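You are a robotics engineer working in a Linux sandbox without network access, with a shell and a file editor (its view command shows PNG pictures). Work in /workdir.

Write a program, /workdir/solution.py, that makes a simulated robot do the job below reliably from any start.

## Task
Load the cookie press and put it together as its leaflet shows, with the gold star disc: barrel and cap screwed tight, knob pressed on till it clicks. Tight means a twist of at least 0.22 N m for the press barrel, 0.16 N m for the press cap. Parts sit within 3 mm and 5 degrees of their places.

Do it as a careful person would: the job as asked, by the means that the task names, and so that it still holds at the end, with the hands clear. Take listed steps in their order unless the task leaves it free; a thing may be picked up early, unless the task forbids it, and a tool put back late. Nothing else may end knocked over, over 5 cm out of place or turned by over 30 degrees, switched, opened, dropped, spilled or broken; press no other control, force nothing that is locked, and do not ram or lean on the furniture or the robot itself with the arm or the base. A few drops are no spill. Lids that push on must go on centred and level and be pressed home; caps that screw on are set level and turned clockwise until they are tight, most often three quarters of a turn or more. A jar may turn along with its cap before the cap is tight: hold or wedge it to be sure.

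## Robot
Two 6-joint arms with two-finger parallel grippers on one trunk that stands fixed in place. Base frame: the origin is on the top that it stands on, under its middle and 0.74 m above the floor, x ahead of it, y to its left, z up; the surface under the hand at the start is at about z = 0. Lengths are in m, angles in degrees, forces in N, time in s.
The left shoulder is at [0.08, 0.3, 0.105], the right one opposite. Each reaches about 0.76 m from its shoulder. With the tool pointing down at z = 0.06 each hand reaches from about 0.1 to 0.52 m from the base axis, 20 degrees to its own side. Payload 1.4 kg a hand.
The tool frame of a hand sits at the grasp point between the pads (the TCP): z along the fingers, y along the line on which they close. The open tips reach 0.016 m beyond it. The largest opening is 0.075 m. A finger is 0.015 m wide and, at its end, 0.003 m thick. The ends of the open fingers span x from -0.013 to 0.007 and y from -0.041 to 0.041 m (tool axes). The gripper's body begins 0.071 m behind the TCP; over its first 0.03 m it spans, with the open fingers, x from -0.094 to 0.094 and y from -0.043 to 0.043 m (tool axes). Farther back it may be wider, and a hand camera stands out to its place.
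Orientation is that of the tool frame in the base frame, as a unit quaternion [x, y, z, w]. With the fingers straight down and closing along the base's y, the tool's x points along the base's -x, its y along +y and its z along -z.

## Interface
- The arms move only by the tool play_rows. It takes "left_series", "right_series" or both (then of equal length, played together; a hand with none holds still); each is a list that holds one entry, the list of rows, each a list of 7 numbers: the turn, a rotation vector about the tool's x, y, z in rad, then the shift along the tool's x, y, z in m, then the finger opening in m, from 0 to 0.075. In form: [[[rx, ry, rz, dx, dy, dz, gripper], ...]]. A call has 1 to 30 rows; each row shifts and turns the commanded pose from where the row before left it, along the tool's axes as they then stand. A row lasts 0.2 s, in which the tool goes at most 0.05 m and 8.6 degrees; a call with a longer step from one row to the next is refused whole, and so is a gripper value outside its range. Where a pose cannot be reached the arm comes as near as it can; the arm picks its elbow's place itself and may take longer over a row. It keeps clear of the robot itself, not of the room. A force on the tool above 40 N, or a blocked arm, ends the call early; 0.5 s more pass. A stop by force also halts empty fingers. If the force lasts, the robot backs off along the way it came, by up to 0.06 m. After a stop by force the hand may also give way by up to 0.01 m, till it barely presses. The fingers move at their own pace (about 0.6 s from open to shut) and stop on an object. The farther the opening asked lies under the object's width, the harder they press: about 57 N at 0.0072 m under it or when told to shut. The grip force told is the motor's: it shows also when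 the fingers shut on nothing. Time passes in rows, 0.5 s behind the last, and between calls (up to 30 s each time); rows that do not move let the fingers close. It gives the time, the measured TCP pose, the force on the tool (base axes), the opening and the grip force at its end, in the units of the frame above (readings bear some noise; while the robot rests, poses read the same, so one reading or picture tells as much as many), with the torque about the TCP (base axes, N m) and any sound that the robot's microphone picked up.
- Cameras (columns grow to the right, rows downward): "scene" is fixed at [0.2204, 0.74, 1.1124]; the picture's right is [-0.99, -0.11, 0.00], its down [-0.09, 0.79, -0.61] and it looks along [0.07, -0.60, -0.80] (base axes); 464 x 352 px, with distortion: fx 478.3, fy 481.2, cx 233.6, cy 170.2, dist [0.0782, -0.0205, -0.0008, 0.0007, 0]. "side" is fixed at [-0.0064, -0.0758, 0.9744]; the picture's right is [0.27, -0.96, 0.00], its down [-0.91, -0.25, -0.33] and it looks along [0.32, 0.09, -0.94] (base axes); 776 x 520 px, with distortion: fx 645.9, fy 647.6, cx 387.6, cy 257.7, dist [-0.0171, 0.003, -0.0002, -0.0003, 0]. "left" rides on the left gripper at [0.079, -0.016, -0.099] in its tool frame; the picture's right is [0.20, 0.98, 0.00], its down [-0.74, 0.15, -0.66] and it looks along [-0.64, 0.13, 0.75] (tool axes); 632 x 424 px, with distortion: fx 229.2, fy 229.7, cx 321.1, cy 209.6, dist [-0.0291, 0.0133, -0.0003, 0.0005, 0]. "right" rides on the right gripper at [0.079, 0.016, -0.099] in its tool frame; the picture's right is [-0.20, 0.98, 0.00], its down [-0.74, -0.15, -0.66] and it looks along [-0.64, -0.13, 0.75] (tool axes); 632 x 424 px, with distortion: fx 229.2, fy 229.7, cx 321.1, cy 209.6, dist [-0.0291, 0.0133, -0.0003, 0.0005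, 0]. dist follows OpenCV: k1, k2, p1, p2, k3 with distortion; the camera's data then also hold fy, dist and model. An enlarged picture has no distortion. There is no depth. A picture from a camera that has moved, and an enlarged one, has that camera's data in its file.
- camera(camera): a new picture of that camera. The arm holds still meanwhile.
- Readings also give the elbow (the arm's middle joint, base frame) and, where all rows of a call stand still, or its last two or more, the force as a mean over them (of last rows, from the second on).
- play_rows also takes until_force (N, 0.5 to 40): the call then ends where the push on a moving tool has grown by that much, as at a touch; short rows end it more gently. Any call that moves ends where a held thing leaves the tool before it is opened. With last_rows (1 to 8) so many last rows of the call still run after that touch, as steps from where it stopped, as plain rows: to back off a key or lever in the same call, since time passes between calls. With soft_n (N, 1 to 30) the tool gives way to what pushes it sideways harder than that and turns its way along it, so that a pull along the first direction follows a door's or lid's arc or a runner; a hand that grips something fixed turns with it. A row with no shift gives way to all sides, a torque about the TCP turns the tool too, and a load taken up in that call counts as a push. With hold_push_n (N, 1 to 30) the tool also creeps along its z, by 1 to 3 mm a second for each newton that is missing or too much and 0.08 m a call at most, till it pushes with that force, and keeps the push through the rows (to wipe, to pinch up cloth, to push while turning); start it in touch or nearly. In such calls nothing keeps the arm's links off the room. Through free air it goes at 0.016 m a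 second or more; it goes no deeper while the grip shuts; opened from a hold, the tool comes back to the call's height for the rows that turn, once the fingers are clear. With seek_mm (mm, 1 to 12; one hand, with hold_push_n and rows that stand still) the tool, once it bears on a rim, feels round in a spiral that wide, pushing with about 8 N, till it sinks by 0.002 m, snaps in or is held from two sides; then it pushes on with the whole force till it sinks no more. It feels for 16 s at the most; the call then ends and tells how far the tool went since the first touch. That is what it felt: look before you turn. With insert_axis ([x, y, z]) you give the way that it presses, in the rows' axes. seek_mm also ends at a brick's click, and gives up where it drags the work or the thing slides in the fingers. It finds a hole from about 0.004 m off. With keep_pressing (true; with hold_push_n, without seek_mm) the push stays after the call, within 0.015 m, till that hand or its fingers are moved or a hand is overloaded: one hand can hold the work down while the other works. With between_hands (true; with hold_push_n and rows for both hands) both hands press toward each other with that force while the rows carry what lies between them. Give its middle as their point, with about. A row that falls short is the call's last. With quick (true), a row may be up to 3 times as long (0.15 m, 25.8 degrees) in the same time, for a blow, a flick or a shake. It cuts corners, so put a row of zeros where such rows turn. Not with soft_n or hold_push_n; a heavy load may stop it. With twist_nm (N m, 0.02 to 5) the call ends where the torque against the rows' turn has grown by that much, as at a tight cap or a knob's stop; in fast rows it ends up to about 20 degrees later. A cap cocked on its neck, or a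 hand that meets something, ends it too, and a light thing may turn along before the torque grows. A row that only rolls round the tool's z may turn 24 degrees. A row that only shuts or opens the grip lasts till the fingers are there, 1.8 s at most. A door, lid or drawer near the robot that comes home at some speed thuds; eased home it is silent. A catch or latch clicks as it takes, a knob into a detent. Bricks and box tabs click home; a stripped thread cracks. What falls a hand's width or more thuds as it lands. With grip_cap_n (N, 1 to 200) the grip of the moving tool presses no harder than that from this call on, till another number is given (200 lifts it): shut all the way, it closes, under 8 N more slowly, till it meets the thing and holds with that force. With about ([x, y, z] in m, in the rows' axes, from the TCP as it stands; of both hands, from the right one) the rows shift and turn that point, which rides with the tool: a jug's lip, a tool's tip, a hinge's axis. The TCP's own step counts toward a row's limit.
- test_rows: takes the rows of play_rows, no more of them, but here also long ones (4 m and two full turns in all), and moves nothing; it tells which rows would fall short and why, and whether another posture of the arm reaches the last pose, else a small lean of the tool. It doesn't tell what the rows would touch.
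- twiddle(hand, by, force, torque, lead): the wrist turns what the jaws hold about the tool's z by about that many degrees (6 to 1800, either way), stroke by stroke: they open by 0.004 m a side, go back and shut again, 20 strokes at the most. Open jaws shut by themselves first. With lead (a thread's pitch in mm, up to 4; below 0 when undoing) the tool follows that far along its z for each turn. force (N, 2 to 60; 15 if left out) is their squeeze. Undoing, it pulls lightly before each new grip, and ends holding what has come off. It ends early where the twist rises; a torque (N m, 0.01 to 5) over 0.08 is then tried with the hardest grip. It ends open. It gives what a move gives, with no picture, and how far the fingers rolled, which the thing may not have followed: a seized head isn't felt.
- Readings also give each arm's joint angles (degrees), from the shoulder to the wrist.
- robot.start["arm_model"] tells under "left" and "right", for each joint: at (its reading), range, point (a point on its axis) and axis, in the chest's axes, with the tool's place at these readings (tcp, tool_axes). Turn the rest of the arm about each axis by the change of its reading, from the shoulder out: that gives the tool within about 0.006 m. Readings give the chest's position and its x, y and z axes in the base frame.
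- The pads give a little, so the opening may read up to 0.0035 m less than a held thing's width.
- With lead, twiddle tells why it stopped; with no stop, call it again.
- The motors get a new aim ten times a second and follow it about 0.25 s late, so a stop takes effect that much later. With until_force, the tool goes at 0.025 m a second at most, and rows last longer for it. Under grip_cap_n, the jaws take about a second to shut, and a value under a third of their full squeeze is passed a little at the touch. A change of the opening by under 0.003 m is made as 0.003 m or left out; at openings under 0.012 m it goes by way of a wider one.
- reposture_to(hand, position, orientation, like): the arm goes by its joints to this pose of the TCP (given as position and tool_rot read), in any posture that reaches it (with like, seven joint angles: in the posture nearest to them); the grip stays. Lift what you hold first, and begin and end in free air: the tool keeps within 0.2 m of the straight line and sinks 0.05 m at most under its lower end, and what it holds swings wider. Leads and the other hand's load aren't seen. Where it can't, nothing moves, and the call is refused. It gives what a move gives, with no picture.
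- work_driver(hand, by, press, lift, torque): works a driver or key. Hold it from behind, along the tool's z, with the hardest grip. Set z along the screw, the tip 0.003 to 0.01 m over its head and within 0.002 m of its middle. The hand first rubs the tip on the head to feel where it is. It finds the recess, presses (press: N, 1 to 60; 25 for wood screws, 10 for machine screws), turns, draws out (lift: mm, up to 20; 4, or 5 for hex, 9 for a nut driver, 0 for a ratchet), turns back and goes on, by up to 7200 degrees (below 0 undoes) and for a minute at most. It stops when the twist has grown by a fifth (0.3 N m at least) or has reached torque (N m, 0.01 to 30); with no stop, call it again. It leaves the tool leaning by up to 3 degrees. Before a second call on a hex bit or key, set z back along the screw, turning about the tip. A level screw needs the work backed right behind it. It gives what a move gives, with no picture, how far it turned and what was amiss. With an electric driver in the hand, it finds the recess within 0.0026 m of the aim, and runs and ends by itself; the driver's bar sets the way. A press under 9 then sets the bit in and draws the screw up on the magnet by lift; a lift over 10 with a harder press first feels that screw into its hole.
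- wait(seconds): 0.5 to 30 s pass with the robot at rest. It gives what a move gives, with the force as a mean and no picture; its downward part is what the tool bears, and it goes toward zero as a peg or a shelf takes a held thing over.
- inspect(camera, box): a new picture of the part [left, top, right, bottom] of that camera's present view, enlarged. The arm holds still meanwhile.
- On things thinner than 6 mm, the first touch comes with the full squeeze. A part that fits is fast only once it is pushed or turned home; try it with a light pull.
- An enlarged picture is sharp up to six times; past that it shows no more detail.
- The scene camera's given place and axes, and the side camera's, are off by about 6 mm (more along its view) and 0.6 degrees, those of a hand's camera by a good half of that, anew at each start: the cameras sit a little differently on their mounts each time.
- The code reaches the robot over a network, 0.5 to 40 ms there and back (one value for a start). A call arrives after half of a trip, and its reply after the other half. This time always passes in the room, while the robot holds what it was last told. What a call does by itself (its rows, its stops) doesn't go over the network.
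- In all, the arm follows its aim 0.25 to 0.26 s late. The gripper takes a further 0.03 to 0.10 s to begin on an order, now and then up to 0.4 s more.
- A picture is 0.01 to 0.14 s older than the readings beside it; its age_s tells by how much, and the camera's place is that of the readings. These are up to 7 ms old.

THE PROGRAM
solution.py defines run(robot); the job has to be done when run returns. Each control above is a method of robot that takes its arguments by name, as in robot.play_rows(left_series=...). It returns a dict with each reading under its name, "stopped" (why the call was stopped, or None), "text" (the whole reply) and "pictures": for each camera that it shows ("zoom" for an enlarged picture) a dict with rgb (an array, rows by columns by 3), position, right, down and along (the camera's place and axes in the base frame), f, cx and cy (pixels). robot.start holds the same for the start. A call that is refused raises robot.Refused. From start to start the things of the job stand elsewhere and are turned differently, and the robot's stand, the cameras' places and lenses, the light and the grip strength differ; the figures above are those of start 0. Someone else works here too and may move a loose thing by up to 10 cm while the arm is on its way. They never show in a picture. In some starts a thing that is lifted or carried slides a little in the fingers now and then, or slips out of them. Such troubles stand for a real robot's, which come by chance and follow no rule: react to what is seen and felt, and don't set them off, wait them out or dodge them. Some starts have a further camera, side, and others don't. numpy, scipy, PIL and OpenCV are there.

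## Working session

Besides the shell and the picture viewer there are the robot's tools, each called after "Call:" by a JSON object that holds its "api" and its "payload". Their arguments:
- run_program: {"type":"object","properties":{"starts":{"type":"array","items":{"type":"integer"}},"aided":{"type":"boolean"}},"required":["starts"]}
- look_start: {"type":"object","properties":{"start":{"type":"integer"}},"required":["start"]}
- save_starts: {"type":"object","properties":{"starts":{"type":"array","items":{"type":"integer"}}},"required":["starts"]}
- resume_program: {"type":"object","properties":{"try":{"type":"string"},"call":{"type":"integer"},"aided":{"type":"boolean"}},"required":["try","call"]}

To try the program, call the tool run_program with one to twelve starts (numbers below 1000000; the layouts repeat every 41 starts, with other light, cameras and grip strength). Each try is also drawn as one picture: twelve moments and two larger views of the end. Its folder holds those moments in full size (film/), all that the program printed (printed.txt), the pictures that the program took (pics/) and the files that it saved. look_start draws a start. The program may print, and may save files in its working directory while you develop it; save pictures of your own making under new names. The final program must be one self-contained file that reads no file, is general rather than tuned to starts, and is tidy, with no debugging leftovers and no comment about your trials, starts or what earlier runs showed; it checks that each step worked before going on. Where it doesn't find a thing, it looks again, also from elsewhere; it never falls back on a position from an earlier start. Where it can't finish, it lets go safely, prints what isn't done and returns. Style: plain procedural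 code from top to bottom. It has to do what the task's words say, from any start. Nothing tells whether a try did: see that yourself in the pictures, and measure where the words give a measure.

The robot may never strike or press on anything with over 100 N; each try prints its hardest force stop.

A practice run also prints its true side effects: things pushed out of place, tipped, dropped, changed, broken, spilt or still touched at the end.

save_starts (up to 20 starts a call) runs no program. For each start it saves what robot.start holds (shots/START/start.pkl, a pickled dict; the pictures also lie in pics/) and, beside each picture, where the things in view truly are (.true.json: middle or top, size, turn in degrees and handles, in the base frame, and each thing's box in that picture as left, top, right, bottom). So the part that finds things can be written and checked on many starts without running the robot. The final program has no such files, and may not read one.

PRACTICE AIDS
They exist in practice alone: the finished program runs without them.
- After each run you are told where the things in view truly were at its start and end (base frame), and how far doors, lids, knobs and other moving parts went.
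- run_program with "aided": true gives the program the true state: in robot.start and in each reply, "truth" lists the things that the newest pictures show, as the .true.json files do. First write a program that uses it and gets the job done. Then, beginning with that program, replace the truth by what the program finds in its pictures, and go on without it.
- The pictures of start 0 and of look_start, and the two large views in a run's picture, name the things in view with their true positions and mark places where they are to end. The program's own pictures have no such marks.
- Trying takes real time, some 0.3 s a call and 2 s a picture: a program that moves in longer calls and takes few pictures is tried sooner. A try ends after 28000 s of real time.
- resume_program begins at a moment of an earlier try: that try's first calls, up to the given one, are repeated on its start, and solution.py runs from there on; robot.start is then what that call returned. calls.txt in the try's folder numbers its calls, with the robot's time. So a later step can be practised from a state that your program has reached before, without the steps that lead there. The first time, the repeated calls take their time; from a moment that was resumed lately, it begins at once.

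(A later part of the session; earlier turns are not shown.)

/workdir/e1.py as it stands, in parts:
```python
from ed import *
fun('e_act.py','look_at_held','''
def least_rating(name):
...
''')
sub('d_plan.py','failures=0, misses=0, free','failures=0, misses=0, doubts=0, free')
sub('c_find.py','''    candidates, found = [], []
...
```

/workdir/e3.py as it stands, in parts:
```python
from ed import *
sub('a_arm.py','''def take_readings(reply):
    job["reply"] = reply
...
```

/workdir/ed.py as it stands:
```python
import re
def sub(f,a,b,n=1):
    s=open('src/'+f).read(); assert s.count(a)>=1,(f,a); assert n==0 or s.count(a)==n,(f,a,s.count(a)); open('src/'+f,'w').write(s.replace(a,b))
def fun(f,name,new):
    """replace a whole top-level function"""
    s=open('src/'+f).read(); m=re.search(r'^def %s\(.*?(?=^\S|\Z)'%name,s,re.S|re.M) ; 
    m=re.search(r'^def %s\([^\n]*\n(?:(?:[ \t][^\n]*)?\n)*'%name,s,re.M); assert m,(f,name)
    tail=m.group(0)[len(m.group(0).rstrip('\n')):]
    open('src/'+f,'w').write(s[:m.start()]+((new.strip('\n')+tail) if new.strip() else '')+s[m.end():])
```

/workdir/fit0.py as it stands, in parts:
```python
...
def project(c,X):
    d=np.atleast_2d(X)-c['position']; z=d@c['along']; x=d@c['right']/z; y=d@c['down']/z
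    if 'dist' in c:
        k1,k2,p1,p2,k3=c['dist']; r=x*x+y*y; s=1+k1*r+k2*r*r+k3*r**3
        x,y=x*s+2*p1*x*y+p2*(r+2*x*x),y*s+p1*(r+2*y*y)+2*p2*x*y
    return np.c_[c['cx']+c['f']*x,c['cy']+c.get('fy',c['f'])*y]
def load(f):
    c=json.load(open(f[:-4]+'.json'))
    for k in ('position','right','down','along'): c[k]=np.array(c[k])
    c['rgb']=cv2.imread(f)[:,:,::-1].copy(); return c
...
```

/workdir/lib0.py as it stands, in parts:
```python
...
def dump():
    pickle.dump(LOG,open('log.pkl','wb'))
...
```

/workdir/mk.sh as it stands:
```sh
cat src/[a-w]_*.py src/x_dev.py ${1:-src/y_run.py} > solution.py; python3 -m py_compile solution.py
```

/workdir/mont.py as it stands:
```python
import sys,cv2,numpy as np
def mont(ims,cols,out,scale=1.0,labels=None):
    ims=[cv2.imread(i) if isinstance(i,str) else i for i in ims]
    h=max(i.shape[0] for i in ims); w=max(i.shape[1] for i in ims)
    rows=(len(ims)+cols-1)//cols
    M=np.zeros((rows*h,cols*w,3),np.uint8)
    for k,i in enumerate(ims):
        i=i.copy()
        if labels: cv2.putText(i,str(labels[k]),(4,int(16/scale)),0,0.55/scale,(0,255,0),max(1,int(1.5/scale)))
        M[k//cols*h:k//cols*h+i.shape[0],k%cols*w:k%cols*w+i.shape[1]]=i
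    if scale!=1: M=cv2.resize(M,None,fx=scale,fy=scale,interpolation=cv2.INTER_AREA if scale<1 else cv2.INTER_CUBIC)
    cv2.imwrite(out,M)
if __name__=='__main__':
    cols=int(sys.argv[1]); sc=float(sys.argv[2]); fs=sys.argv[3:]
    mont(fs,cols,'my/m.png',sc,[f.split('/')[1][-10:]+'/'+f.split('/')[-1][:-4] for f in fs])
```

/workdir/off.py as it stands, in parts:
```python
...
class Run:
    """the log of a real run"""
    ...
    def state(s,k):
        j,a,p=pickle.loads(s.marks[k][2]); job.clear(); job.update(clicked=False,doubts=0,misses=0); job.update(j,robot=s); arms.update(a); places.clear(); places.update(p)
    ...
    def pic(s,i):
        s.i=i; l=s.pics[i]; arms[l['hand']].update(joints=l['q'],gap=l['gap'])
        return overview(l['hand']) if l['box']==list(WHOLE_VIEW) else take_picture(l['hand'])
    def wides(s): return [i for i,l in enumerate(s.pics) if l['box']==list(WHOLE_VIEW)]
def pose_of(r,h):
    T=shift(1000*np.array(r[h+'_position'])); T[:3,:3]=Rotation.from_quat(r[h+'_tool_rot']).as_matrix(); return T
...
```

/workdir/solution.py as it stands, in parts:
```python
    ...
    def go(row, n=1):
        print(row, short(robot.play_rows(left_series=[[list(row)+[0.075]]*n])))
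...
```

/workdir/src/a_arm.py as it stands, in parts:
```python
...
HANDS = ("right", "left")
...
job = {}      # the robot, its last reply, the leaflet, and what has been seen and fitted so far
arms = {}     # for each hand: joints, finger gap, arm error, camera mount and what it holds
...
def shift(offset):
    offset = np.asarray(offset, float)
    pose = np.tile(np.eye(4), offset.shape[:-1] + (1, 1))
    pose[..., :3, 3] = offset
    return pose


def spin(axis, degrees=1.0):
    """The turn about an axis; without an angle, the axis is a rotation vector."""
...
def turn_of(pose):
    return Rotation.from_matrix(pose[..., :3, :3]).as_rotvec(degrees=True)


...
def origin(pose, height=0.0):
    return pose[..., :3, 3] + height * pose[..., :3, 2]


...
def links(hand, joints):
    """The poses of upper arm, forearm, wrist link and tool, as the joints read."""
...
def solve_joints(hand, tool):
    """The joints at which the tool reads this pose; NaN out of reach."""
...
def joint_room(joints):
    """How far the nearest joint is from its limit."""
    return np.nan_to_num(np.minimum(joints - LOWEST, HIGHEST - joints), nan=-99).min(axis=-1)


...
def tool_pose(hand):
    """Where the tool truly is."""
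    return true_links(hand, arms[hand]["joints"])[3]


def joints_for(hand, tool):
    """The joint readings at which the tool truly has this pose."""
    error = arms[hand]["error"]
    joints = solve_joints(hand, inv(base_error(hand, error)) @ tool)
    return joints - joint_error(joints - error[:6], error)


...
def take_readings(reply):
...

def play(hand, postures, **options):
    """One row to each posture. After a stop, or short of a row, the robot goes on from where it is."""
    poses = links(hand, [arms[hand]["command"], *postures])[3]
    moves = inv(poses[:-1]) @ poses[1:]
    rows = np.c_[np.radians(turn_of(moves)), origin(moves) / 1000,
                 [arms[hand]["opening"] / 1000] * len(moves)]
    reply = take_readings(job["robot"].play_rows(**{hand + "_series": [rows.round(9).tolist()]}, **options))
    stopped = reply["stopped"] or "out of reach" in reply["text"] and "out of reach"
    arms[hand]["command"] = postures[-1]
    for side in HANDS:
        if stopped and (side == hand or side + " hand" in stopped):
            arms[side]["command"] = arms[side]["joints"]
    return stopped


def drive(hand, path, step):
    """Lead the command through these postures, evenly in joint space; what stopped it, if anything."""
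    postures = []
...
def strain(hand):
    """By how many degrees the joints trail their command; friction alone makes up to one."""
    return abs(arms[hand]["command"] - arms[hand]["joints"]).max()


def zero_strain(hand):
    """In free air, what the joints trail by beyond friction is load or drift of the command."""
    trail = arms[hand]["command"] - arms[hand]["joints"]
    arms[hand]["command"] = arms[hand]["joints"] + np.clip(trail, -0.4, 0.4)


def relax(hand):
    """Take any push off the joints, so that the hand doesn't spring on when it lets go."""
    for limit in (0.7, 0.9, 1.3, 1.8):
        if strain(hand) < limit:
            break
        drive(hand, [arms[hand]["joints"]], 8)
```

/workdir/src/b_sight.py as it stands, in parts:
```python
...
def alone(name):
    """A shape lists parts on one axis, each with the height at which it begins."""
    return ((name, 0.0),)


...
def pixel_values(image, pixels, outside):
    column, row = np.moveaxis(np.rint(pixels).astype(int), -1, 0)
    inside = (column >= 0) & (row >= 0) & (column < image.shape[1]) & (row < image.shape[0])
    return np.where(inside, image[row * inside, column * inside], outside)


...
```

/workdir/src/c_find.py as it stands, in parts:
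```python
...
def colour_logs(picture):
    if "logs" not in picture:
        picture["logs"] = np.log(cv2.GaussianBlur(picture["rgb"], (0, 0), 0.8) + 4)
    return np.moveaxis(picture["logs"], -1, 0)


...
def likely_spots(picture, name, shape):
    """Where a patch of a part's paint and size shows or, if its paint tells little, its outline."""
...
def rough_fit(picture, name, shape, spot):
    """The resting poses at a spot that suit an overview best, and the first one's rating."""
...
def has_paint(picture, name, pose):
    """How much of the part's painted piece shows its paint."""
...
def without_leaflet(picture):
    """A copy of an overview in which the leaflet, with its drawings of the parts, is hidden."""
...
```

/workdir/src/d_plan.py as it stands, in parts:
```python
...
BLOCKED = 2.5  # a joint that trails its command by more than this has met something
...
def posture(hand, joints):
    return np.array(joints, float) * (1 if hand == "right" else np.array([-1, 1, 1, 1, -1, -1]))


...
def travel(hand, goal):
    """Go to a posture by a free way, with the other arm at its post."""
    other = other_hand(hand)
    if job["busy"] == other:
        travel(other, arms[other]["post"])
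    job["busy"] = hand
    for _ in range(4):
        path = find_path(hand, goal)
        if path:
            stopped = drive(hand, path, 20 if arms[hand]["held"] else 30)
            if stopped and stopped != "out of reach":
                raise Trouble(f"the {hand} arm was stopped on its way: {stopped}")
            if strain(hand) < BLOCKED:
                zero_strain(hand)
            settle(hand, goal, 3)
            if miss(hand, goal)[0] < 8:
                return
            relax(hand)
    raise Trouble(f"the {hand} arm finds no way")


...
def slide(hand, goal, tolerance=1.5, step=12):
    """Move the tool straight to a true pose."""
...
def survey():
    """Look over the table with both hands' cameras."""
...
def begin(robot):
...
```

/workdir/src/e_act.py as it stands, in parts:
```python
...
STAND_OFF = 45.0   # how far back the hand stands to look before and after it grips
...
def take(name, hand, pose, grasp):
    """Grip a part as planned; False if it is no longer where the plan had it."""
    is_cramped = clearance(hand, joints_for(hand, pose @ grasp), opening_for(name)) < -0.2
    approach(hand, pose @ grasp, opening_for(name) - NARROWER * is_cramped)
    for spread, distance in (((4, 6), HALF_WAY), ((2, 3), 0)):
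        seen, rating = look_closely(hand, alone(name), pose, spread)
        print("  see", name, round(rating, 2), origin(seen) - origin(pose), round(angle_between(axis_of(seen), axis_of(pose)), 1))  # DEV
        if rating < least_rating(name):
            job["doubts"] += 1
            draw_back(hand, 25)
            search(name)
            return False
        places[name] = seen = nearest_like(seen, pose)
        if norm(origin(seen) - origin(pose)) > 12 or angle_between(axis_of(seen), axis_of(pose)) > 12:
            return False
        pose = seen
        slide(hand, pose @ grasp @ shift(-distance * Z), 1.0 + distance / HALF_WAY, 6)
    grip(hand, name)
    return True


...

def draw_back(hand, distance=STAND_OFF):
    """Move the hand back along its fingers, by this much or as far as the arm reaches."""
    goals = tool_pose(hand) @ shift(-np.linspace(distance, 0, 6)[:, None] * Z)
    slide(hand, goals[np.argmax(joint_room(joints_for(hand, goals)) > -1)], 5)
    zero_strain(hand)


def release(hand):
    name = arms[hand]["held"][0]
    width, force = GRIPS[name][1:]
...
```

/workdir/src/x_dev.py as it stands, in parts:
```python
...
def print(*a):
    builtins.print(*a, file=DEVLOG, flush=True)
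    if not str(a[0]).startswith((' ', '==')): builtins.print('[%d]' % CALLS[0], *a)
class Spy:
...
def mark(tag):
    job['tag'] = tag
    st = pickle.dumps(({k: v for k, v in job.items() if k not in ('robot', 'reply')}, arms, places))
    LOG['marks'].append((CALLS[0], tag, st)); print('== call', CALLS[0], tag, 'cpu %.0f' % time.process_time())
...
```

```bash
cd /workdir && cat > t101.py <<'E'
from off import *
d,a,b=sys.argv[1],int(sys.argv[2]),int(sys.argv[3])
L=pickle.load(open('runs/%s/log.pkl'%d,'rb')); C={}
for c,k,kw,r in L['plays']:
    if k!='play_rows': continue
    h=[x[:-7] for x in kw if x.endswith('_series')][0]
    q=solve_joints(h,pose_of(r,h))
    if h not in C or r['stopped']: C[h]=pose_of(r,h)
    else:
        for row in kw[h+'_series'][0]:
            M=spin(np.degrees(row[:3])); M[:3,3]=1000*np.array(row[3:6]); C[h]=C[h]@M
    if a<=c<=b or r['stopped'] and c<b: print(c,h[0],len(kw[h+'_series'][0]),'q',q.round(1),'trail',(solve_joints(h,C[h])-q).round(1),r[h+'_ft_force'],r[h+'_wrist_torque'],r[h+'_finger_gap'],(r['stopped'] or '')[25:60])
E
python3 t101.py 076_start79 540 556; python3 t101.py 082_start126 257 264
```

```text
394 l 1 q [-55.5  21.5 104.   26.3  -6.6 -14.2] trail [0. 0. 0. 0. 0. 0.] [-0.5, 0.1, -1.1] [0.01, 0.03, -0.01] 0.0367 nd): the held thing left the tool; 
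540 r 1 q [53.3 23.3 61.9 62.5  1.2  0.2] trail [-0.2  1.5 -2.6  1.6 -0.4  0.1] [0.1, 1.0, 0.3] [-0.06, -0.02, 0.03] 0.0099 
541 r 1 q [53.4 23.2 62.4 62.4  1.2  0.2] trail [-0.3  1.6 -2.8  1.6 -0.5 -0.1] [1.9, 2.5, 2.4] [-0.05, -0.03, -0.01] 0.0099 
542 r 1 q [53.3 23.2 62.5 62.3  1.2  0.2] trail [-0.3  1.7 -2.9  1.7 -0.7 -0.2] [-0.1, -1.4, -1.2] [-0.03, 0.0, -0.01] 0.0099 
545 r 3 q [53.3 23.2 64.  61.   0.9 -0.1] trail [-0.2  1.1 -2.4  1.4 -0.3  0.2] [-0.6, -1.2, -0.9] [0.03, 0.01, 0.01] 0.0099 
546 r 3 q [53.4 23.2 65.7 59.6  0.9 -0.1] trail [-0.3  0.7 -2.   1.2 -0.3  0.2] [2.7, 1.0, 0.9] [-0.02, 0.03, 0.04] 0.0099 
547 r 3 q [53.4 22.8 67.7 58.1  0.9 -0. ] trail [-0.3  0.6 -2.   1.2 -0.3  0.1] [3.7, 3.6, 2.7] [-0.02, 0.07, 0.06] 0.0099 
548 r 3 q [53.4 22.5 69.5 56.7  0.9 -0. ] trail [-0.2  0.6 -1.9  1.1 -0.2  0.2] [1.3, 2.1, 0.1] [-0.01, 0.03, 0.0] 0.0099 
549 r 3 q [53.5 22.2 71.2 55.2  0.9  0. ] trail [-0.3  0.5 -1.9  1.1 -0.3  0.1] [1.1, 3.0, -0.1] [-0.01, 0.03, 0.0] 0.0099 
550 r 3 q [53.5 21.6 72.9 53.6  1.   0.1] trail [-0.3  0.8 -1.8  1.3 -0.4  0.1] [4.0, 4.0, 2.3] [-0.06, 0.05, 0.0] 0.0099 
551 r 3 q [53.4 21.5 73.7 52.9  1.1  0.1] trail [-0.2  0.7 -1.   0.6 -0.4  0.1] [-0.1, 1.5, 2.4] [-0.06, -0.02, -0.02] 0.0099 
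552 r 1 q [53.5 21.4 73.3 53.3  1.2  0.1] trail [-0.2  0.8 -1.6  0.9 -0.5 -0. ] [-0.5, -1.5, -0.9] [0.01, -0.06, 0.01] 0.0099 
553 r 1 q [53.5 21.4 73.4 53.   1.1  0.2] trail [-0.1  0.9 -1.7  1.2 -0.3 -0.1] [-0.3, -1.1, -0.7] [-0.04, -0.03, 0.01] 0.0139 
554 r 2 q [53.5 21.4 73.4 53.1  1.1  0.2] trail [-0.1  0.8 -1.7  1.2 -0.3 -0.1] [-0.2, -0.7, -0.7] [-0.04, 0.01, 0.02] 0.0139 
555 r 1 q [53.6 21.3 73.6 52.9  1.1 -0. ] trail [-0.2  0.9 -1.8  1.3 -0.3  0.1] [0.1, -0.2, -0.2] [0.01, 0.06, -0.01] 0.0288 
556 r 2 q [53.6 21.3 73.5 52.9  1.1 -0. ] trail [-0.2  0.9 -1.8  1.3 -0.3  0. ] [-0.3, -1.2, -0.3] [0.0, 0.03, 0.01] 0.0288 
157 l 1 q [-40.3  26.3  87.2  45.9  -0.3  -0. ] trail [0. 0. 0. 0. 0. 0.] [0.4, -0.6, 0.6] [-0.04, 0.02, 0.03] 0.049 nd): the force on the tool passed i
257 r 1 q [50.4 41.9 47.3 79.9 28.5 60.7] trail [-0.4  0.9 -1.9  0.9 -0.2 -0.2] [0.9, -0.8, 0.3] [0.0, 0.02, -0.01] 0.0745 
258 r 2 q [50.4 41.9 47.3 79.9 28.5 60.7] trail [-0.4  0.9 -1.9  0.9 -0.2 -0.2] [-0.8, 0.1, 0.6] [0.04, 0.03, 0.0] 0.0745 
259 r 26 q [ 39.3  41.3  48.2  79.9 -27.7 -69.3] trail [-0.3  0.8 -1.6  0.5 -0.3  0. ] [-4.6, -3.1, -2.8] [0.01, -0.05, -0.05] 0.0745 
261 r 1 q [ 39.4  41.2  49.7  79.  -27.6 -69.2] trail [-0.2  0.1 -1.   0.4 -0.4  0.1] [1.4, 2.3, 0.9] [-0.03, -0.02, -0.01] 0.0745 
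262 r 1 q [ 39.5  41.   49.8  79.  -27.6 -69.2] trail [-0.2 -0.4 -0.7  0.1 -0.3  0.2] [-1.5, -0.7, -2.0] [0.01, -0.04, 0.0] 0.0745 
263 r 1 q [ 39.4  39.5  51.3  78.  -27.6 -68.9] trail [-0.   0.5 -1.8  0.7 -0.3  0. ] [7.9, 5.1, 3.5] [-0.06, -0.06, 0.05] 0.0745 
264 r 1 q [ 39.6  39.7  51.2  78.  -27.6 -68.8] trail [-0.1  0.7 -2.3  1.2 -0.2 -0.1] [1.0, -0.3, 0.6] [-0.01, -0.01, 0.02] 0.0745 
```

```bash
cd /workdir && cp -r src src_083 && python3 - <<'E'
from ed import *
fun('a_arm.py','relax','''
def relax(hand):
    """Take any push off the joints, so that the hand doesn't spring on when it lets go.
    If the arm just comes along, there was no push: the command has drifted."""
    for limit in (0.7, 0.9, 1.3, 1.8):
        command, before = arms[hand]["command"], strain(hand)
        if before < limit:
            break
        drive(hand, [arms[hand]["joints"]], 8)
        if strain(hand) > max(0.7 * before, 1.2):
            drive(hand, [command], 8)
            zero_strain(hand)
''')
fun('a_arm.py','play','''
def play(hand, postures, **options):
    """One row to each posture. After a stop the robot goes on from where it is; short of a row it
    does so too, but keeps its push."""
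    poses = links(hand, [arms[hand]["command"], *postures])[3]
    moves = inv(poses[:-1]) @ poses[1:]
    rows = np.c_[np.radians(turn_of(moves)), origin(moves) / 1000,
                 [arms[hand]["opening"] / 1000] * len(moves)]
    trail = arms[hand]["command"] - arms[hand]["joints"]
    reply = take_readings(job["robot"].play_rows(**{hand + "_series": [rows.round(9).tolist()]}, **options))
    stopped = reply["stopped"] or "out of reach" in reply["text"] and "out of reach"
    arms[hand]["command"] = postures[-1]
    for side in HANDS:
        if stopped and (side == hand or side + " hand" in stopped):
            arms[side]["command"] = arms[side]["joints"] + trail * (stopped == "out of reach")
    return stopped
''')
sub('d_plan.py','''            if strain(hand) < BLOCKED:
                zero_strain(hand)
''','''            if strain(hand) > BLOCKED:
                relax(hand)
            zero_strain(hand)
''')
fun('e_act.py','draw_back','''
def draw_back(hand, distance=STAND_OFF):
    """Move the hand back along its fingers, by this much or as far as the joints truly go."""
    goals = tool_pose(hand) @ shift(-np.linspace(distance, 0, 10)[:, None] * Z)
    joints = joints_for(hand, goals)
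    room = joint_room(np.array([joints, joints + arms[hand]["error"][:6]])).min(axis=0)
    slide(hand, goals[np.argmax(room >= min(room[-1], 0.5))], 5)
    zero_strain(hand)
''')
E
cat > x_survey.py <<'E'
def run(robot):
    try:
        begin(Spy(robot)); survey(); mark('survey only')
        builtins.print('missing', [n for n in LOOKS if n not in places], [np.median(arms[h]['wood'], axis=0).round(2).tolist() for h in HANDS])
    except Exception: builtins.print(traceback.format_exc()[-900:])
    dump()
E
sh mk.sh x_survey.py
```

```text
(no output)
```

Call:
{"api": "run_program", "payload": {"starts": [135]}}

```text
start 135: the program ran to its end; ended at 108 s after 114 calls; force stops 0; side effects: none; picture: runs/089_start135/film.png
truly, at the start (base frame, m): cookie press foot middle [0.349, -0.11, 0.017], turned -141.0 degrees; gold star disc middle [0.355, 0.08, 0.02], turned -90.0 degrees; brown dough round middle [0.517, 0.172, 0.012], turned -115.0 degrees; cream dough round middle [0.344, 0.147, 0.022], turned 149.0 degrees; pink dough round middle [0.434, -0.004, 0.012], turned -177.0 degrees; press plunger middle [0.176, -0.207, 0.042], turned -116.0 degrees; orange stop collar middle [0.403, -0.33, 0.017], turned 46.0 degrees; press barrel middle [0.495, -0.289, 0.032], turned 50.0 degrees; press cap middle [0.35, -0.245, 0.018], turned -90.0 degrees; plunger knob middle [0.432, -0.228, 0.025], turned 71.0 degrees; press parts board middle [0.355, -0.28, 0.005], turned -90.0 degrees; dough board middle [0.355, 0.12, 0.009], turned -90.0 degrees; black cross disc middle [0.437, 0.08, 0.02], turned -90.0 degrees; silver sun disc middle [0.273, 0.08, 0.02], turned -90.0 degrees; cookie press leaflet middle [0.627, -0.08, 0.133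], turned -90.0 degrees
truly, at the end (base frame, m): cookie press foot middle [0.349, -0.11, 0.017], turned -141.0 degrees; gold star disc middle [0.355, 0.08, 0.02], turned -90.0 degrees; brown dough round middle [0.517, 0.172, 0.012], turned -115.0 degrees; cream dough round middle [0.344, 0.147, 0.022], turned 149.0 degrees; pink dough round middle [0.434, -0.004, 0.012], turned -177.0 degrees; press plunger middle [0.176, -0.207, 0.042], turned -116.0 degrees; orange stop collar middle [0.403, -0.33, 0.017], turned 46.0 degrees; press barrel middle [0.495, -0.289, 0.032], turned 50.0 degrees; press cap middle [0.35, -0.245, 0.018], turned -90.0 degrees; plunger knob middle [0.432, -0.228, 0.025], turned 71.0 degrees; press parts board middle [0.355, -0.28, 0.005], turned -90.0 degrees; dough board middle [0.355, 0.12, 0.009], turned -90.0 degrees; silver sun disc middle [0.273, 0.08, 0.02], turned -90.0 degrees; black cross disc middle [0.437, 0.08, 0.02], turned -90.0 degrees
missing ['collar', 'brown dough', 'barrel'] [[0.05999999865889549, -0.23999999463558197, 5.480000019073486], [0.2199999988079071, -0.28999999165534973, 5.110000133514404]]
```

```bash
cd /workdir && cat > wides.py <<'E'
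from off import *
R=Run(sys.argv[1]); W,H=474,318; w=R.wides()[int(sys.argv[2]) if len(sys.argv)>2 else 0:][:12]
out=np.zeros((4*H,3*W,3),np.uint8)
for k,i in enumerate(w):
    im=cv2.resize(cv2.imread(R.F[i]),(W,H),interpolation=cv2.INTER_AREA); cv2.putText(im,str(i),(4,16),0,0.55,(0,0,255),2); out[k//3*H:k//3*H+H,k%3*W:k%3*W+W]=im
cv2.imwrite('my/m.png',out)
E
python3 wides.py 089_start135
```

```text
(no output)
```

View /workdir/my/m.png

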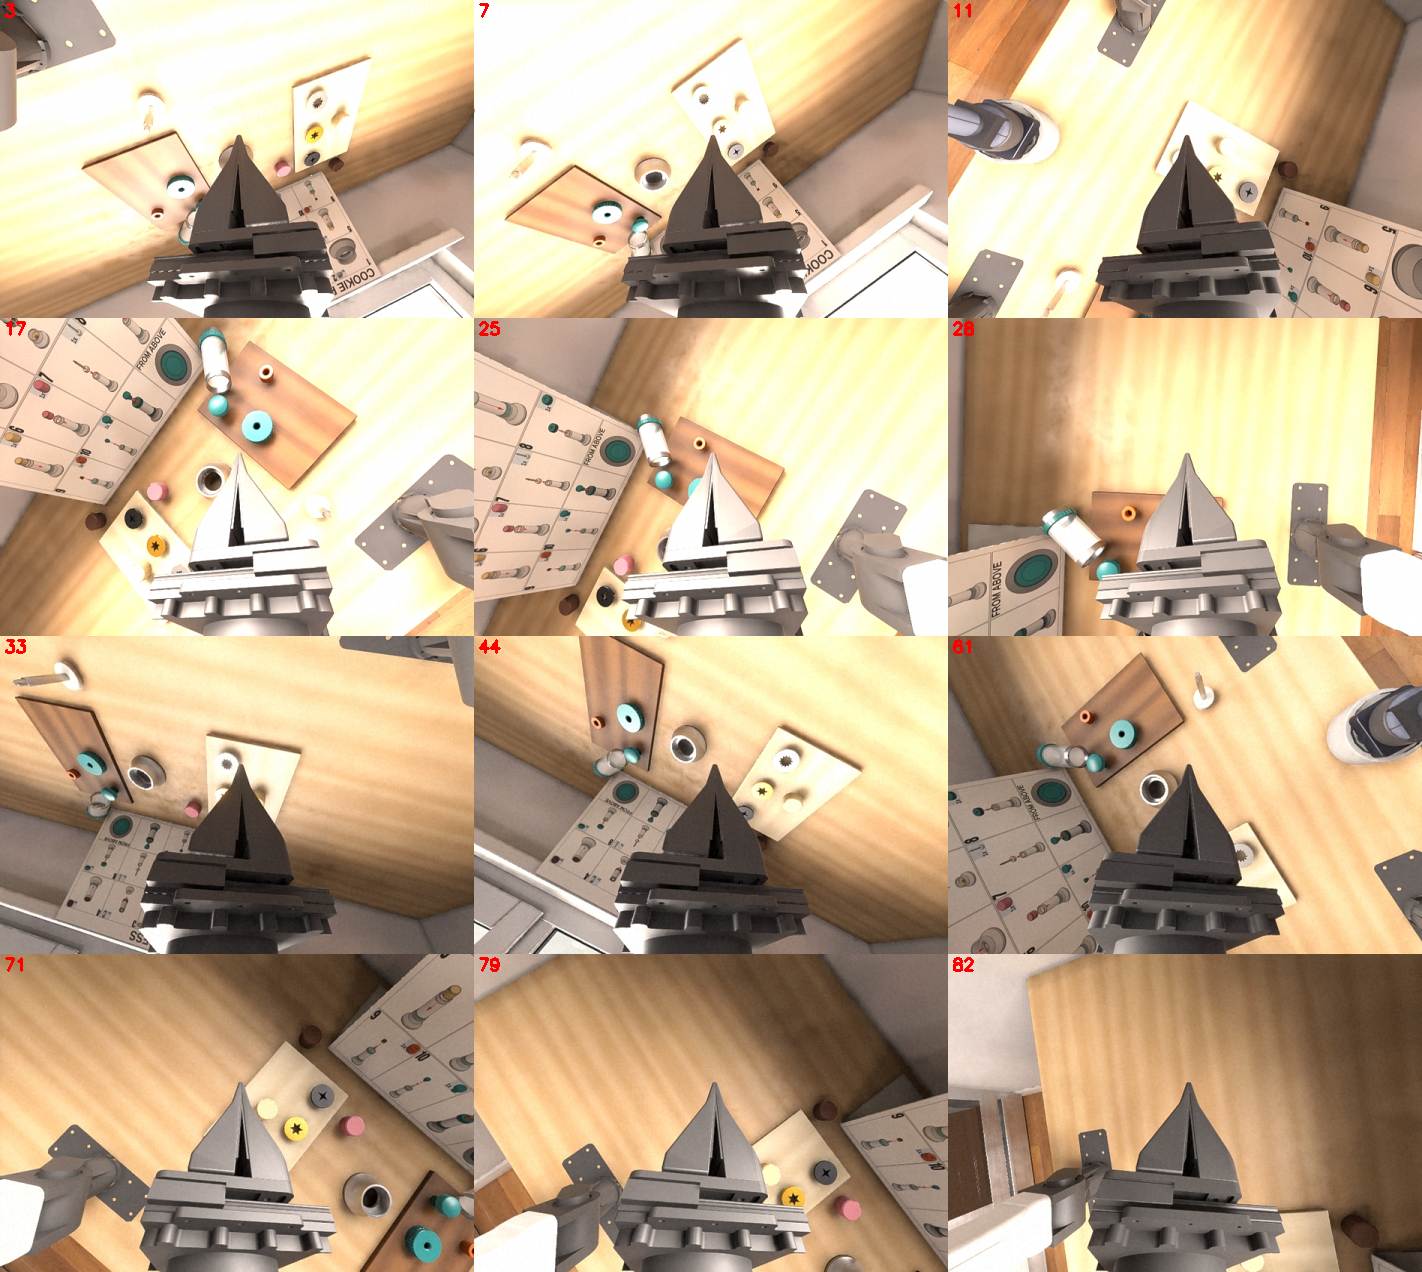

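```bash
cd /workdir && cat > t102.py <<'E'
from off import *
R=Run('089_start135'); R.state(0)
tiles=[]
for i in R.wides():
    h=R.pics[i]['hand']; keep=list(arms[h]['wood']); pic=R.pic(i); arms[h]['wood']=keep
    pixels = project(pic, TABLE[20:-25].reshape(-1, 3))
    column, row = np.rint(pixels[pixel_values(pic["open"], pixels, 0) > 0]).astype(int).T
    red, green, blue = colour_logs(pic)[:, row, column]
    ok=red<np.log(252); okg=green<np.log(252)
    print(i,h,'unclipped %.2f %.2f'%(ok.mean(),okg.mean()),np.median([red-green,blue-green,green],axis=1),np.median(np.array([red-green,blue-green,green])[:,ok],axis=1),'blue %.2f'%np.median(blue))
    pose=shift([404,-330,10.]); p=project(pic,origin(pose,7)[None])[0]
    if pixel_values(pic['open'],p,0):
        x,y=p.astype(int); im=cv2.copyMakeBorder(np.uint8(pic['rgb'][:,:,::-1]),30,30,30,30,0)[y:y+60,x:x+60]; tiles.append(cv2.resize(im,(180,180),interpolation=cv2.INTER_CUBIC))
        for m in (0,1,2):
            job['misses']=m
            sp=likely_spots(without_leaflet(pic),'collar',alone('collar')); d=[int(norm((s-origin(pose))[:2])) for s in sp]
            g,rt=rough_fit(pic,'collar',alone('collar'),np.array([404,-330,20.]))
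            print('     misses',m,'spots',d,'rough %.2f'%rt,'paint %.2f %.2f'%(has_paint(pic,'collar',g[0]),has_paint(pic,'collar',pose)))
        job['misses']=0
cv2.imwrite('my/m.png',np.hstack(tiles))
E
python3 t102.py
```

```text
3 right unclipped 0.33 0.54 [ 0.05 -0.22  5.5 ] [ 0.28 -0.34  4.98] blue 5.25
     misses 0 spots [167, 152, 235, 271, 370, 473] rough 0.80 paint 0.03 0.03
     misses 1 spots [166, 234, 152, 271, 370, 449] rough 0.79 paint 0.18 0.18
     misses 2 spots [166, 234, 359, 283, 271, 228] rough 0.82 paint 0.32 0.32
7 right unclipped 0.30 0.51 [ 0.02 -0.22  5.52] [ 0.28 -0.34  5.  ] blue 5.24
     misses 0 spots [730, 445, 682, 179, 166, 134] rough 0.75 paint 0.11 0.10
     misses 1 spots [730, 444, 679, 168, 179, 247] rough 0.75 paint 0.37 0.32
     misses 2 spots [730, 679, 444, 247, 167, 326] rough 0.75 paint 0.48 0.47
11 right unclipped 0.35 0.52 [ 0.04 -0.24  5.51] [ 0.29 -0.36  4.88] blue 5.21
17 right unclipped 0.45 0.65 [ 0.14 -0.25  5.34] [ 0.29 -0.34  5.  ] blue 5.08
     misses 0 spots [285, 386, 165, 285, 340, 175] rough 0.79 paint 0.25 0.20
     misses 1 spots [386, 279, 285, 168, 175, 98] rough 0.79 paint 0.53 0.45
     misses 2 spots [285, 386, 276, 176, 350, 168] rough 0.80 paint 0.62 0.59
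25 right unclipped 0.39 0.54 [ 0.06 -0.24  5.47] [ 0.27 -0.27  5.05] blue 5.19
     misses 0 spots [262, 126, 276, 145, 296, 347] rough 0.80 paint 0.49 0.46
     misses 1 spots [262, 123, 145, 395, 276, 296] rough 0.80 paint 0.70 0.68
     misses 2 spots [262, 395, 145, 123, 230, 288] rough 0.80 paint 0.79 0.77
28 right unclipped 0.33 0.59 [ 0.06 -0.28  5.48] [ 0.25 -0.28  4.97] blue 5.18
     misses 0 spots [380, 277, 219, 377, 281, 337] rough 0.81 paint 0.79 0.77
     misses 1 spots [380, 277, 216, 377, 281, 85] rough 0.80 paint 0.88 0.88
     misses 2 spots [380, 280, 216, 377, 421, 85] rough 0.81 paint 0.91 0.92
33 left unclipped 0.71 0.97 [ 0.21 -0.26  5.09] [ 0.23 -0.27  4.93] blue 4.84
     misses 0 spots [692, 235, 713, 741, 709, 689] rough 0.72 paint 0.16 0.12
     misses 1 spots [702, 235, 713, 669, 739, 577] rough 0.71 paint 0.39 0.35
     misses 2 spots [235, 702, 713, 667, 592, 739] rough 0.72 paint 0.55 0.50
44 left unclipped 0.63 0.91 [ 0.21 -0.28  5.18] [ 0.24 -0.29  4.99] blue 4.91
     misses 0 spots [727, 665, 632, 658, 430, 550] rough 0.81 paint 0.10 0.08
     misses 1 spots [727, 663, 661, 137, 514, 569] rough 0.82 paint 0.31 0.28
     misses 2 spots [727, 663, 139, 510, 572, 661] rough 0.82 paint 0.46 0.43
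61 left unclipped 0.60 0.99 [ 0.19 -0.27  5.21] [ 0.22 -0.26  4.91] blue 4.96
     misses 0 spots [651, 706, 187, 684, 683, 656] rough 0.84 paint 0.19 0.16
     misses 1 spots [706, 651, 187, 655, 684, 286] rough 0.82 paint 0.43 0.40
     misses 2 spots [708, 190, 654, 286, 629, 146] rough 0.85 paint 0.57 0.54
71 left unclipped 0.86 1.00 [ 0.23 -0.3   5.04] [ 0.23 -0.31  4.95] blue 4.76
     misses 0 spots [683, 641, 422, 803, 807, 876] rough 0.63 paint 0.35 0.13
     misses 1 spots [683, 635, 807, 800, 889, 876] rough 0.62 paint 0.64 0.37
     misses 2 spots [683, 635, 807, 890, 876, 478] rough 0.68 paint 0.55 0.51
79 left unclipped 0.86 1.00 [ 0.23 -0.31  5.02] [ 0.24 -0.32  4.95] blue 4.76
82 left unclipped 0.99 1.00 [ 0.24 -0.32  5.06] [ 0.24 -0.32  5.05] blue 4.75
```

View /workdir/my/m.png

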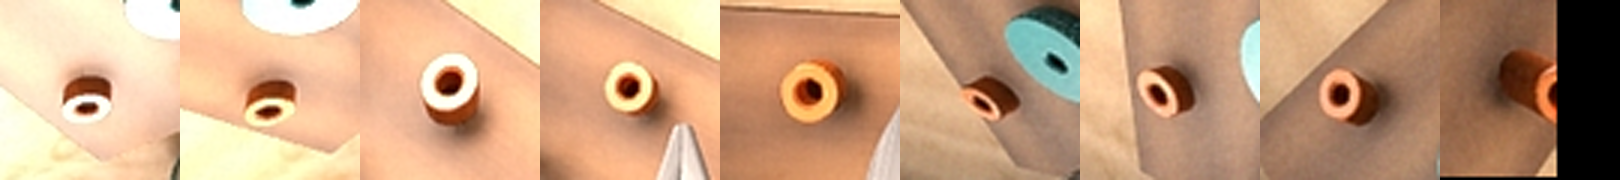

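```bash
cd /workdir; ls shots | tr '\n' ' '; ls shots/1 shots/1/pics; df -h /workdir | tail -1
```

```text
0 1 10 11 12 13 14 15 16 17 18 19 2 20 21 22 23 24 25 26 27 28 29 3 30 4 5 6 7 8 9 shots/1:
pics
start.pkl

shots/1/pics:
000_left.json
000_left.png
000_left.true.json
000_right.json
000_right.png
000_right.true.json
000_scene.json
000_scene.png
000_scene.true.json
000_side.json
000_side.png
000_side.true.json
/dev/vda        252G  2.2G   79G   3% /
```

Call:
{"api": "save_starts", "payload": {"starts": [200,201,202,203,204,205,206,207,208,209,210,211,212,213,214,215,216,217,218,219]}}

```text
shots/200: start.pkl, pics/000_scene.true.json, pics/000_right.true.json, pics/000_left.true.json, pics/000_side.true.json
shots/201: start.pkl, pics/000_scene.true.json, pics/000_right.true.json, pics/000_left.true.json, pics/000_side.true.json
shots/202: start.pkl, pics/000_scene.true.json, pics/000_right.true.json, pics/000_left.true.json, pics/000_side.true.json
shots/203: start.pkl, pics/000_scene.true.json, pics/000_right.true.json, pics/000_left.true.json, pics/000_side.true.json
shots/204: start.pkl, pics/000_scene.true.json, pics/000_right.true.json, pics/000_left.true.json, pics/000_side.true.json
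shots/205: start.pkl, pics/000_scene.true.json, pics/000_right.true.json, pics/000_left.true.json, pics/000_side.true.json
shots/206: start.pkl, pics/000_scene.true.json, pics/000_right.true.json, pics/000_left.true.json, pics/000_side.true.json
shots/207: start.pkl, pics/000_scene.true.json, pics/000_right.true.json, pics/000_left.true.json, pics/000_side.true.json
shots/208: start.pkl, pics/000_scene.true.json, pics/000_right.true.json, pics/000_left.true.json, pics/000_side.true.json
shots/209: start.pkl, pics/000_scene.true.json, pics/000_right.true.json, pics/000_left.true.json, pics/000_side.true.json
shots/210: start.pkl, pics/000_scene.true.json, pics/000_right.true.json, pics/000_left.true.json, pics/000_side.true.json
shots/211: start.pkl, pics/000_scene.true.json, pics/000_right.true.json, pics/000_left.true.json, pics/000_side.true.json
shots/212: start.pkl, pics/000_scene.true.json, pics/000_right.true.json, pics/000_left.true.json, pics/000_side.true.json
shots/213: start.pkl, pics/000_scene.true.json, pics/000_right.true.json, pics/000_left.true.json, pics/000_side.true.json
shots/214: start.pkl, pics/000_scene.true.json, pics/000_right.true.json, pics/000_left.true.json, pics/000_side.true.json
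shots/215: start.pkl, pics/000_scene.true.json, pics/000_right.true.json, pics/000_left.true.json, pics/000_side.true.json
shots/216: start.pkl, pics/000_scene.true.json, pics/000_right.true.json, pics/000_left.true.json, pics/000_side.true.json
shots/217: start.pkl, pics/000_scene.true.json, pics/000_right.true.json, pics/000_left.true.json, pics/000_side.true.json
shots/218: start.pkl, pics/000_scene.true.json, pics/000_right.true.json, pics/000_left.true.json, pics/000_side.true.json
shots/219: start.pkl, pics/000_scene.true.json, pics/000_right.true.json, pics/000_left.true.json, pics/000_side.true.json
```

Call:
{"api": "save_starts", "payload": {"starts": [220,221,222,223,224,225,226,227,228,229,230,231,232,233,234,235,236,237,238,239]}}

```text
shots/220: start.pkl, pics/000_scene.true.json, pics/000_right.true.json, pics/000_left.true.json, pics/000_side.true.json
shots/221: start.pkl, pics/000_scene.true.json, pics/000_right.true.json, pics/000_left.true.json, pics/000_side.true.json
shots/222: start.pkl, pics/000_scene.true.json, pics/000_right.true.json, pics/000_left.true.json, pics/000_side.true.json
shots/223: start.pkl, pics/000_scene.true.json, pics/000_right.true.json, pics/000_left.true.json, pics/000_side.true.json
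shots/224: start.pkl, pics/000_scene.true.json, pics/000_right.true.json, pics/000_left.true.json, pics/000_side.true.json
shots/225: start.pkl, pics/000_scene.true.json, pics/000_right.true.json, pics/000_left.true.json, pics/000_side.true.json
shots/226: start.pkl, pics/000_scene.true.json, pics/000_right.true.json, pics/000_left.true.json, pics/000_side.true.json
shots/227: start.pkl, pics/000_scene.true.json, pics/000_right.true.json, pics/000_left.true.json, pics/000_side.true.json
shots/228: start.pkl, pics/000_scene.true.json, pics/000_right.true.json, pics/000_left.true.json, pics/000_side.true.json
shots/229: start.pkl, pics/000_scene.true.json, pics/000_right.true.json, pics/000_left.true.json, pics/000_side.true.json
shots/230: start.pkl, pics/000_scene.true.json, pics/000_right.true.json, pics/000_left.true.json, pics/000_side.true.json
shots/231: start.pkl, pics/000_scene.true.json, pics/000_right.true.json, pics/000_left.true.json, pics/000_side.true.json
shots/232: start.pkl, pics/000_scene.true.json, pics/000_right.true.json, pics/000_left.true.json, pics/000_side.true.json
shots/233: start.pkl, pics/000_scene.true.json, pics/000_right.true.json, pics/000_left.true.json, pics/000_side.true.json
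shots/234: start.pkl, pics/000_scene.true.json, pics/000_right.true.json, pics/000_left.true.json, pics/000_side.true.json
shots/235: start.pkl, pics/000_scene.true.json, pics/000_right.true.json, pics/000_left.true.json, pics/000_side.true.json
shots/236: start.pkl, pics/000_scene.true.json, pics/000_right.true.json, pics/000_left.true.json, pics/000_side.true.json
shots/237: start.pkl, pics/000_scene.true.json, pics/000_right.true.json, pics/000_left.true.json, pics/000_side.true.json
shots/238: start.pkl, pics/000_scene.true.json, pics/000_right.true.json, pics/000_left.true.json, pics/000_side.true.json
shots/239: start.pkl, pics/000_scene.true.json, pics/000_right.true.json, pics/000_left.true.json, pics/000_side.true.json
```

Call:
{"api": "save_starts", "payload": {"starts": [240,241,242,243,244,245,246,247,248,249,250,251,252,253,254,255,256,257,258,259]}}

```text
shots/240: start.pkl, pics/000_scene.true.json, pics/000_right.true.json, pics/000_left.true.json, pics/000_side.true.json
shots/241: start.pkl, pics/000_scene.true.json, pics/000_right.true.json, pics/000_left.true.json, pics/000_side.true.json
shots/242: start.pkl, pics/000_scene.true.json, pics/000_right.true.json, pics/000_left.true.json, pics/000_side.true.json
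shots/243: start.pkl, pics/000_scene.true.json, pics/000_right.true.json, pics/000_left.true.json, pics/000_side.true.json
shots/244: start.pkl, pics/000_scene.true.json, pics/000_right.true.json, pics/000_left.true.json, pics/000_side.true.json
shots/245: start.pkl, pics/000_scene.true.json, pics/000_right.true.json, pics/000_left.true.json, pics/000_side.true.json
shots/246: start.pkl, pics/000_scene.true.json, pics/000_right.true.json, pics/000_left.true.json, pics/000_side.true.json
shots/247: start.pkl, pics/000_scene.true.json, pics/000_right.true.json, pics/000_left.true.json, pics/000_side.true.json
shots/248: start.pkl, pics/000_scene.true.json, pics/000_right.true.json, pics/000_left.true.json, pics/000_side.true.json
shots/249: start.pkl, pics/000_scene.true.json, pics/000_right.true.json, pics/000_left.true.json, pics/000_side.true.json
shots/250: start.pkl, pics/000_scene.true.json, pics/000_right.true.json, pics/000_left.true.json, pics/000_side.true.json
shots/251: start.pkl, pics/000_scene.true.json, pics/000_right.true.json, pics/000_left.true.json, pics/000_side.true.json
shots/252: start.pkl, pics/000_scene.true.json, pics/000_right.true.json, pics/000_left.true.json, pics/000_side.true.json
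shots/253: start.pkl, pics/000_scene.true.json, pics/000_right.true.json, pics/000_left.true.json, pics/000_side.true.json
shots/254: start.pkl, pics/000_scene.true.json, pics/000_right.true.json, pics/000_left.true.json, pics/000_side.true.json
shots/255: start.pkl, pics/000_scene.true.json, pics/000_right.true.json, pics/000_left.true.json, pics/000_side.true.json
shots/256: start.pkl, pics/000_scene.true.json, pics/000_right.true.json, pics/000_left.true.json, pics/000_side.true.json
shots/257: start.pkl, pics/000_scene.true.json, pics/000_right.true.json, pics/000_left.true.json, pics/000_side.true.json
shots/258: start.pkl, pics/000_scene.true.json, pics/000_right.true.json, pics/000_left.true.json, pics/000_side.true.json
shots/259: start.pkl, pics/000_scene.true.json, pics/000_right.true.json, pics/000_left.true.json, pics/000_side.true.json
```

Call:
{"api": "save_starts", "payload": {"starts": [260,261,262,263,264,265,266,267,268,269,270,271,272,273,274,275,276,277,278,279]}}

```text
shots/260: start.pkl, pics/000_scene.true.json, pics/000_right.true.json, pics/000_left.true.json, pics/000_side.true.json
shots/261: start.pkl, pics/000_scene.true.json, pics/000_right.true.json, pics/000_left.true.json, pics/000_side.true.json
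shots/262: start.pkl, pics/000_scene.true.json, pics/000_right.true.json, pics/000_left.true.json, pics/000_side.true.json
shots/263: start.pkl, pics/000_scene.true.json, pics/000_right.true.json, pics/000_left.true.json, pics/000_side.true.json
shots/264: start.pkl, pics/000_scene.true.json, pics/000_right.true.json, pics/000_left.true.json, pics/000_side.true.json
shots/265: start.pkl, pics/000_scene.true.json, pics/000_right.true.json, pics/000_left.true.json, pics/000_side.true.json
shots/266: start.pkl, pics/000_scene.true.json, pics/000_right.true.json, pics/000_left.true.json, pics/000_side.true.json
shots/267: start.pkl, pics/000_scene.true.json, pics/000_right.true.json, pics/000_left.true.json, pics/000_side.true.json
shots/268: start.pkl, pics/000_scene.true.json, pics/000_right.true.json, pics/000_left.true.json, pics/000_side.true.json
shots/269: start.pkl, pics/000_scene.true.json, pics/000_right.true.json, pics/000_left.true.json, pics/000_side.true.json
shots/270: start.pkl, pics/000_scene.true.json, pics/000_right.true.json, pics/000_left.true.json, pics/000_side.true.json
shots/271: start.pkl, pics/000_scene.true.json, pics/000_right.true.json, pics/000_left.true.json, pics/000_side.true.json
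shots/272: start.pkl, pics/000_scene.true.json, pics/000_right.true.json, pics/000_left.true.json, pics/000_side.true.json
shots/273: start.pkl, pics/000_scene.true.json, pics/000_right.true.json, pics/000_left.true.json, pics/000_side.true.json
shots/274: start.pkl, pics/000_scene.true.json, pics/000_right.true.json, pics/000_left.true.json, pics/000_side.true.json
shots/275: start.pkl, pics/000_scene.true.json, pics/000_right.true.json, pics/000_left.true.json, pics/000_side.true.json
shots/276: start.pkl, pics/000_scene.true.json, pics/000_right.true.json, pics/000_left.true.json, pics/000_side.true.json
shots/277: start.pkl, pics/000_scene.true.json, pics/000_right.true.json, pics/000_left.true.json, pics/000_side.true.json
shots/278: start.pkl, pics/000_scene.true.json, pics/000_right.true.json, pics/000_left.true.json, pics/000_side.true.json
shots/279: start.pkl, pics/000_scene.true.json, pics/000_right.true.json, pics/000_left.true.json, pics/000_side.true.json
```

Call:
{"api": "save_starts", "payload": {"starts": [280,281,282,283,284,285,286,287,288,289,290,291,292,293,294,295,296,297,299,135]}}

```text
shots/280: start.pkl, pics/000_scene.true.json, pics/000_right.true.json, pics/000_left.true.json, pics/000_side.true.json
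shots/281: start.pkl, pics/000_scene.true.json, pics/000_right.true.json, pics/000_left.true.json, pics/000_side.true.json
shots/282: start.pkl, pics/000_scene.true.json, pics/000_right.true.json, pics/000_left.true.json, pics/000_side.true.json
shots/283: start.pkl, pics/000_scene.true.json, pics/000_right.true.json, pics/000_left.true.json, pics/000_side.true.json
shots/284: start.pkl, pics/000_scene.true.json, pics/000_right.true.json, pics/000_left.true.json, pics/000_side.true.json
shots/285: start.pkl, pics/000_scene.true.json, pics/000_right.true.json, pics/000_left.true.json, pics/000_side.true.json
shots/286: start.pkl, pics/000_scene.true.json, pics/000_right.true.json, pics/000_left.true.json, pics/000_side.true.json
shots/287: start.pkl, pics/000_scene.true.json, pics/000_right.true.json, pics/000_left.true.json, pics/000_side.true.json
shots/288: start.pkl, pics/000_scene.true.json, pics/000_right.true.json, pics/000_left.true.json, pics/000_side.true.json
shots/289: start.pkl, pics/000_scene.true.json, pics/000_right.true.json, pics/000_left.true.json, pics/000_side.true.json
shots/290: start.pkl, pics/000_scene.true.json, pics/000_right.true.json, pics/000_left.true.json, pics/000_side.true.json
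shots/291: start.pkl, pics/000_scene.true.json, pics/000_right.true.json, pics/000_left.true.json, pics/000_side.true.json
shots/292: start.pkl, pics/000_scene.true.json, pics/000_right.true.json, pics/000_left.true.json, pics/000_side.true.json
shots/293: start.pkl, pics/000_scene.true.json, pics/000_right.true.json, pics/000_left.true.json, pics/000_side.true.json
shots/294: start.pkl, pics/000_scene.true.json, pics/000_right.true.json, pics/000_left.true.json, pics/000_side.true.json
shots/295: start.pkl, pics/000_scene.true.json, pics/000_right.true.json, pics/000_left.true.json, pics/000_side.true.json
shots/296: start.pkl, pics/000_scene.true.json, pics/000_right.true.json, pics/000_left.true.json, pics/000_side.true.json
shots/297: start.pkl, pics/000_scene.true.json, pics/000_right.true.json, pics/000_left.true.json, pics/000_side.true.json
shots/299: start.pkl, pics/000_scene.true.json, pics/000_right.true.json, pics/000_left.true.json, pics/000_side.true.json
shots/135: start.pkl, pics/000_scene.true.json, pics/000_right.true.json, pics/000_left.true.json, pics/000_side.true.json
```

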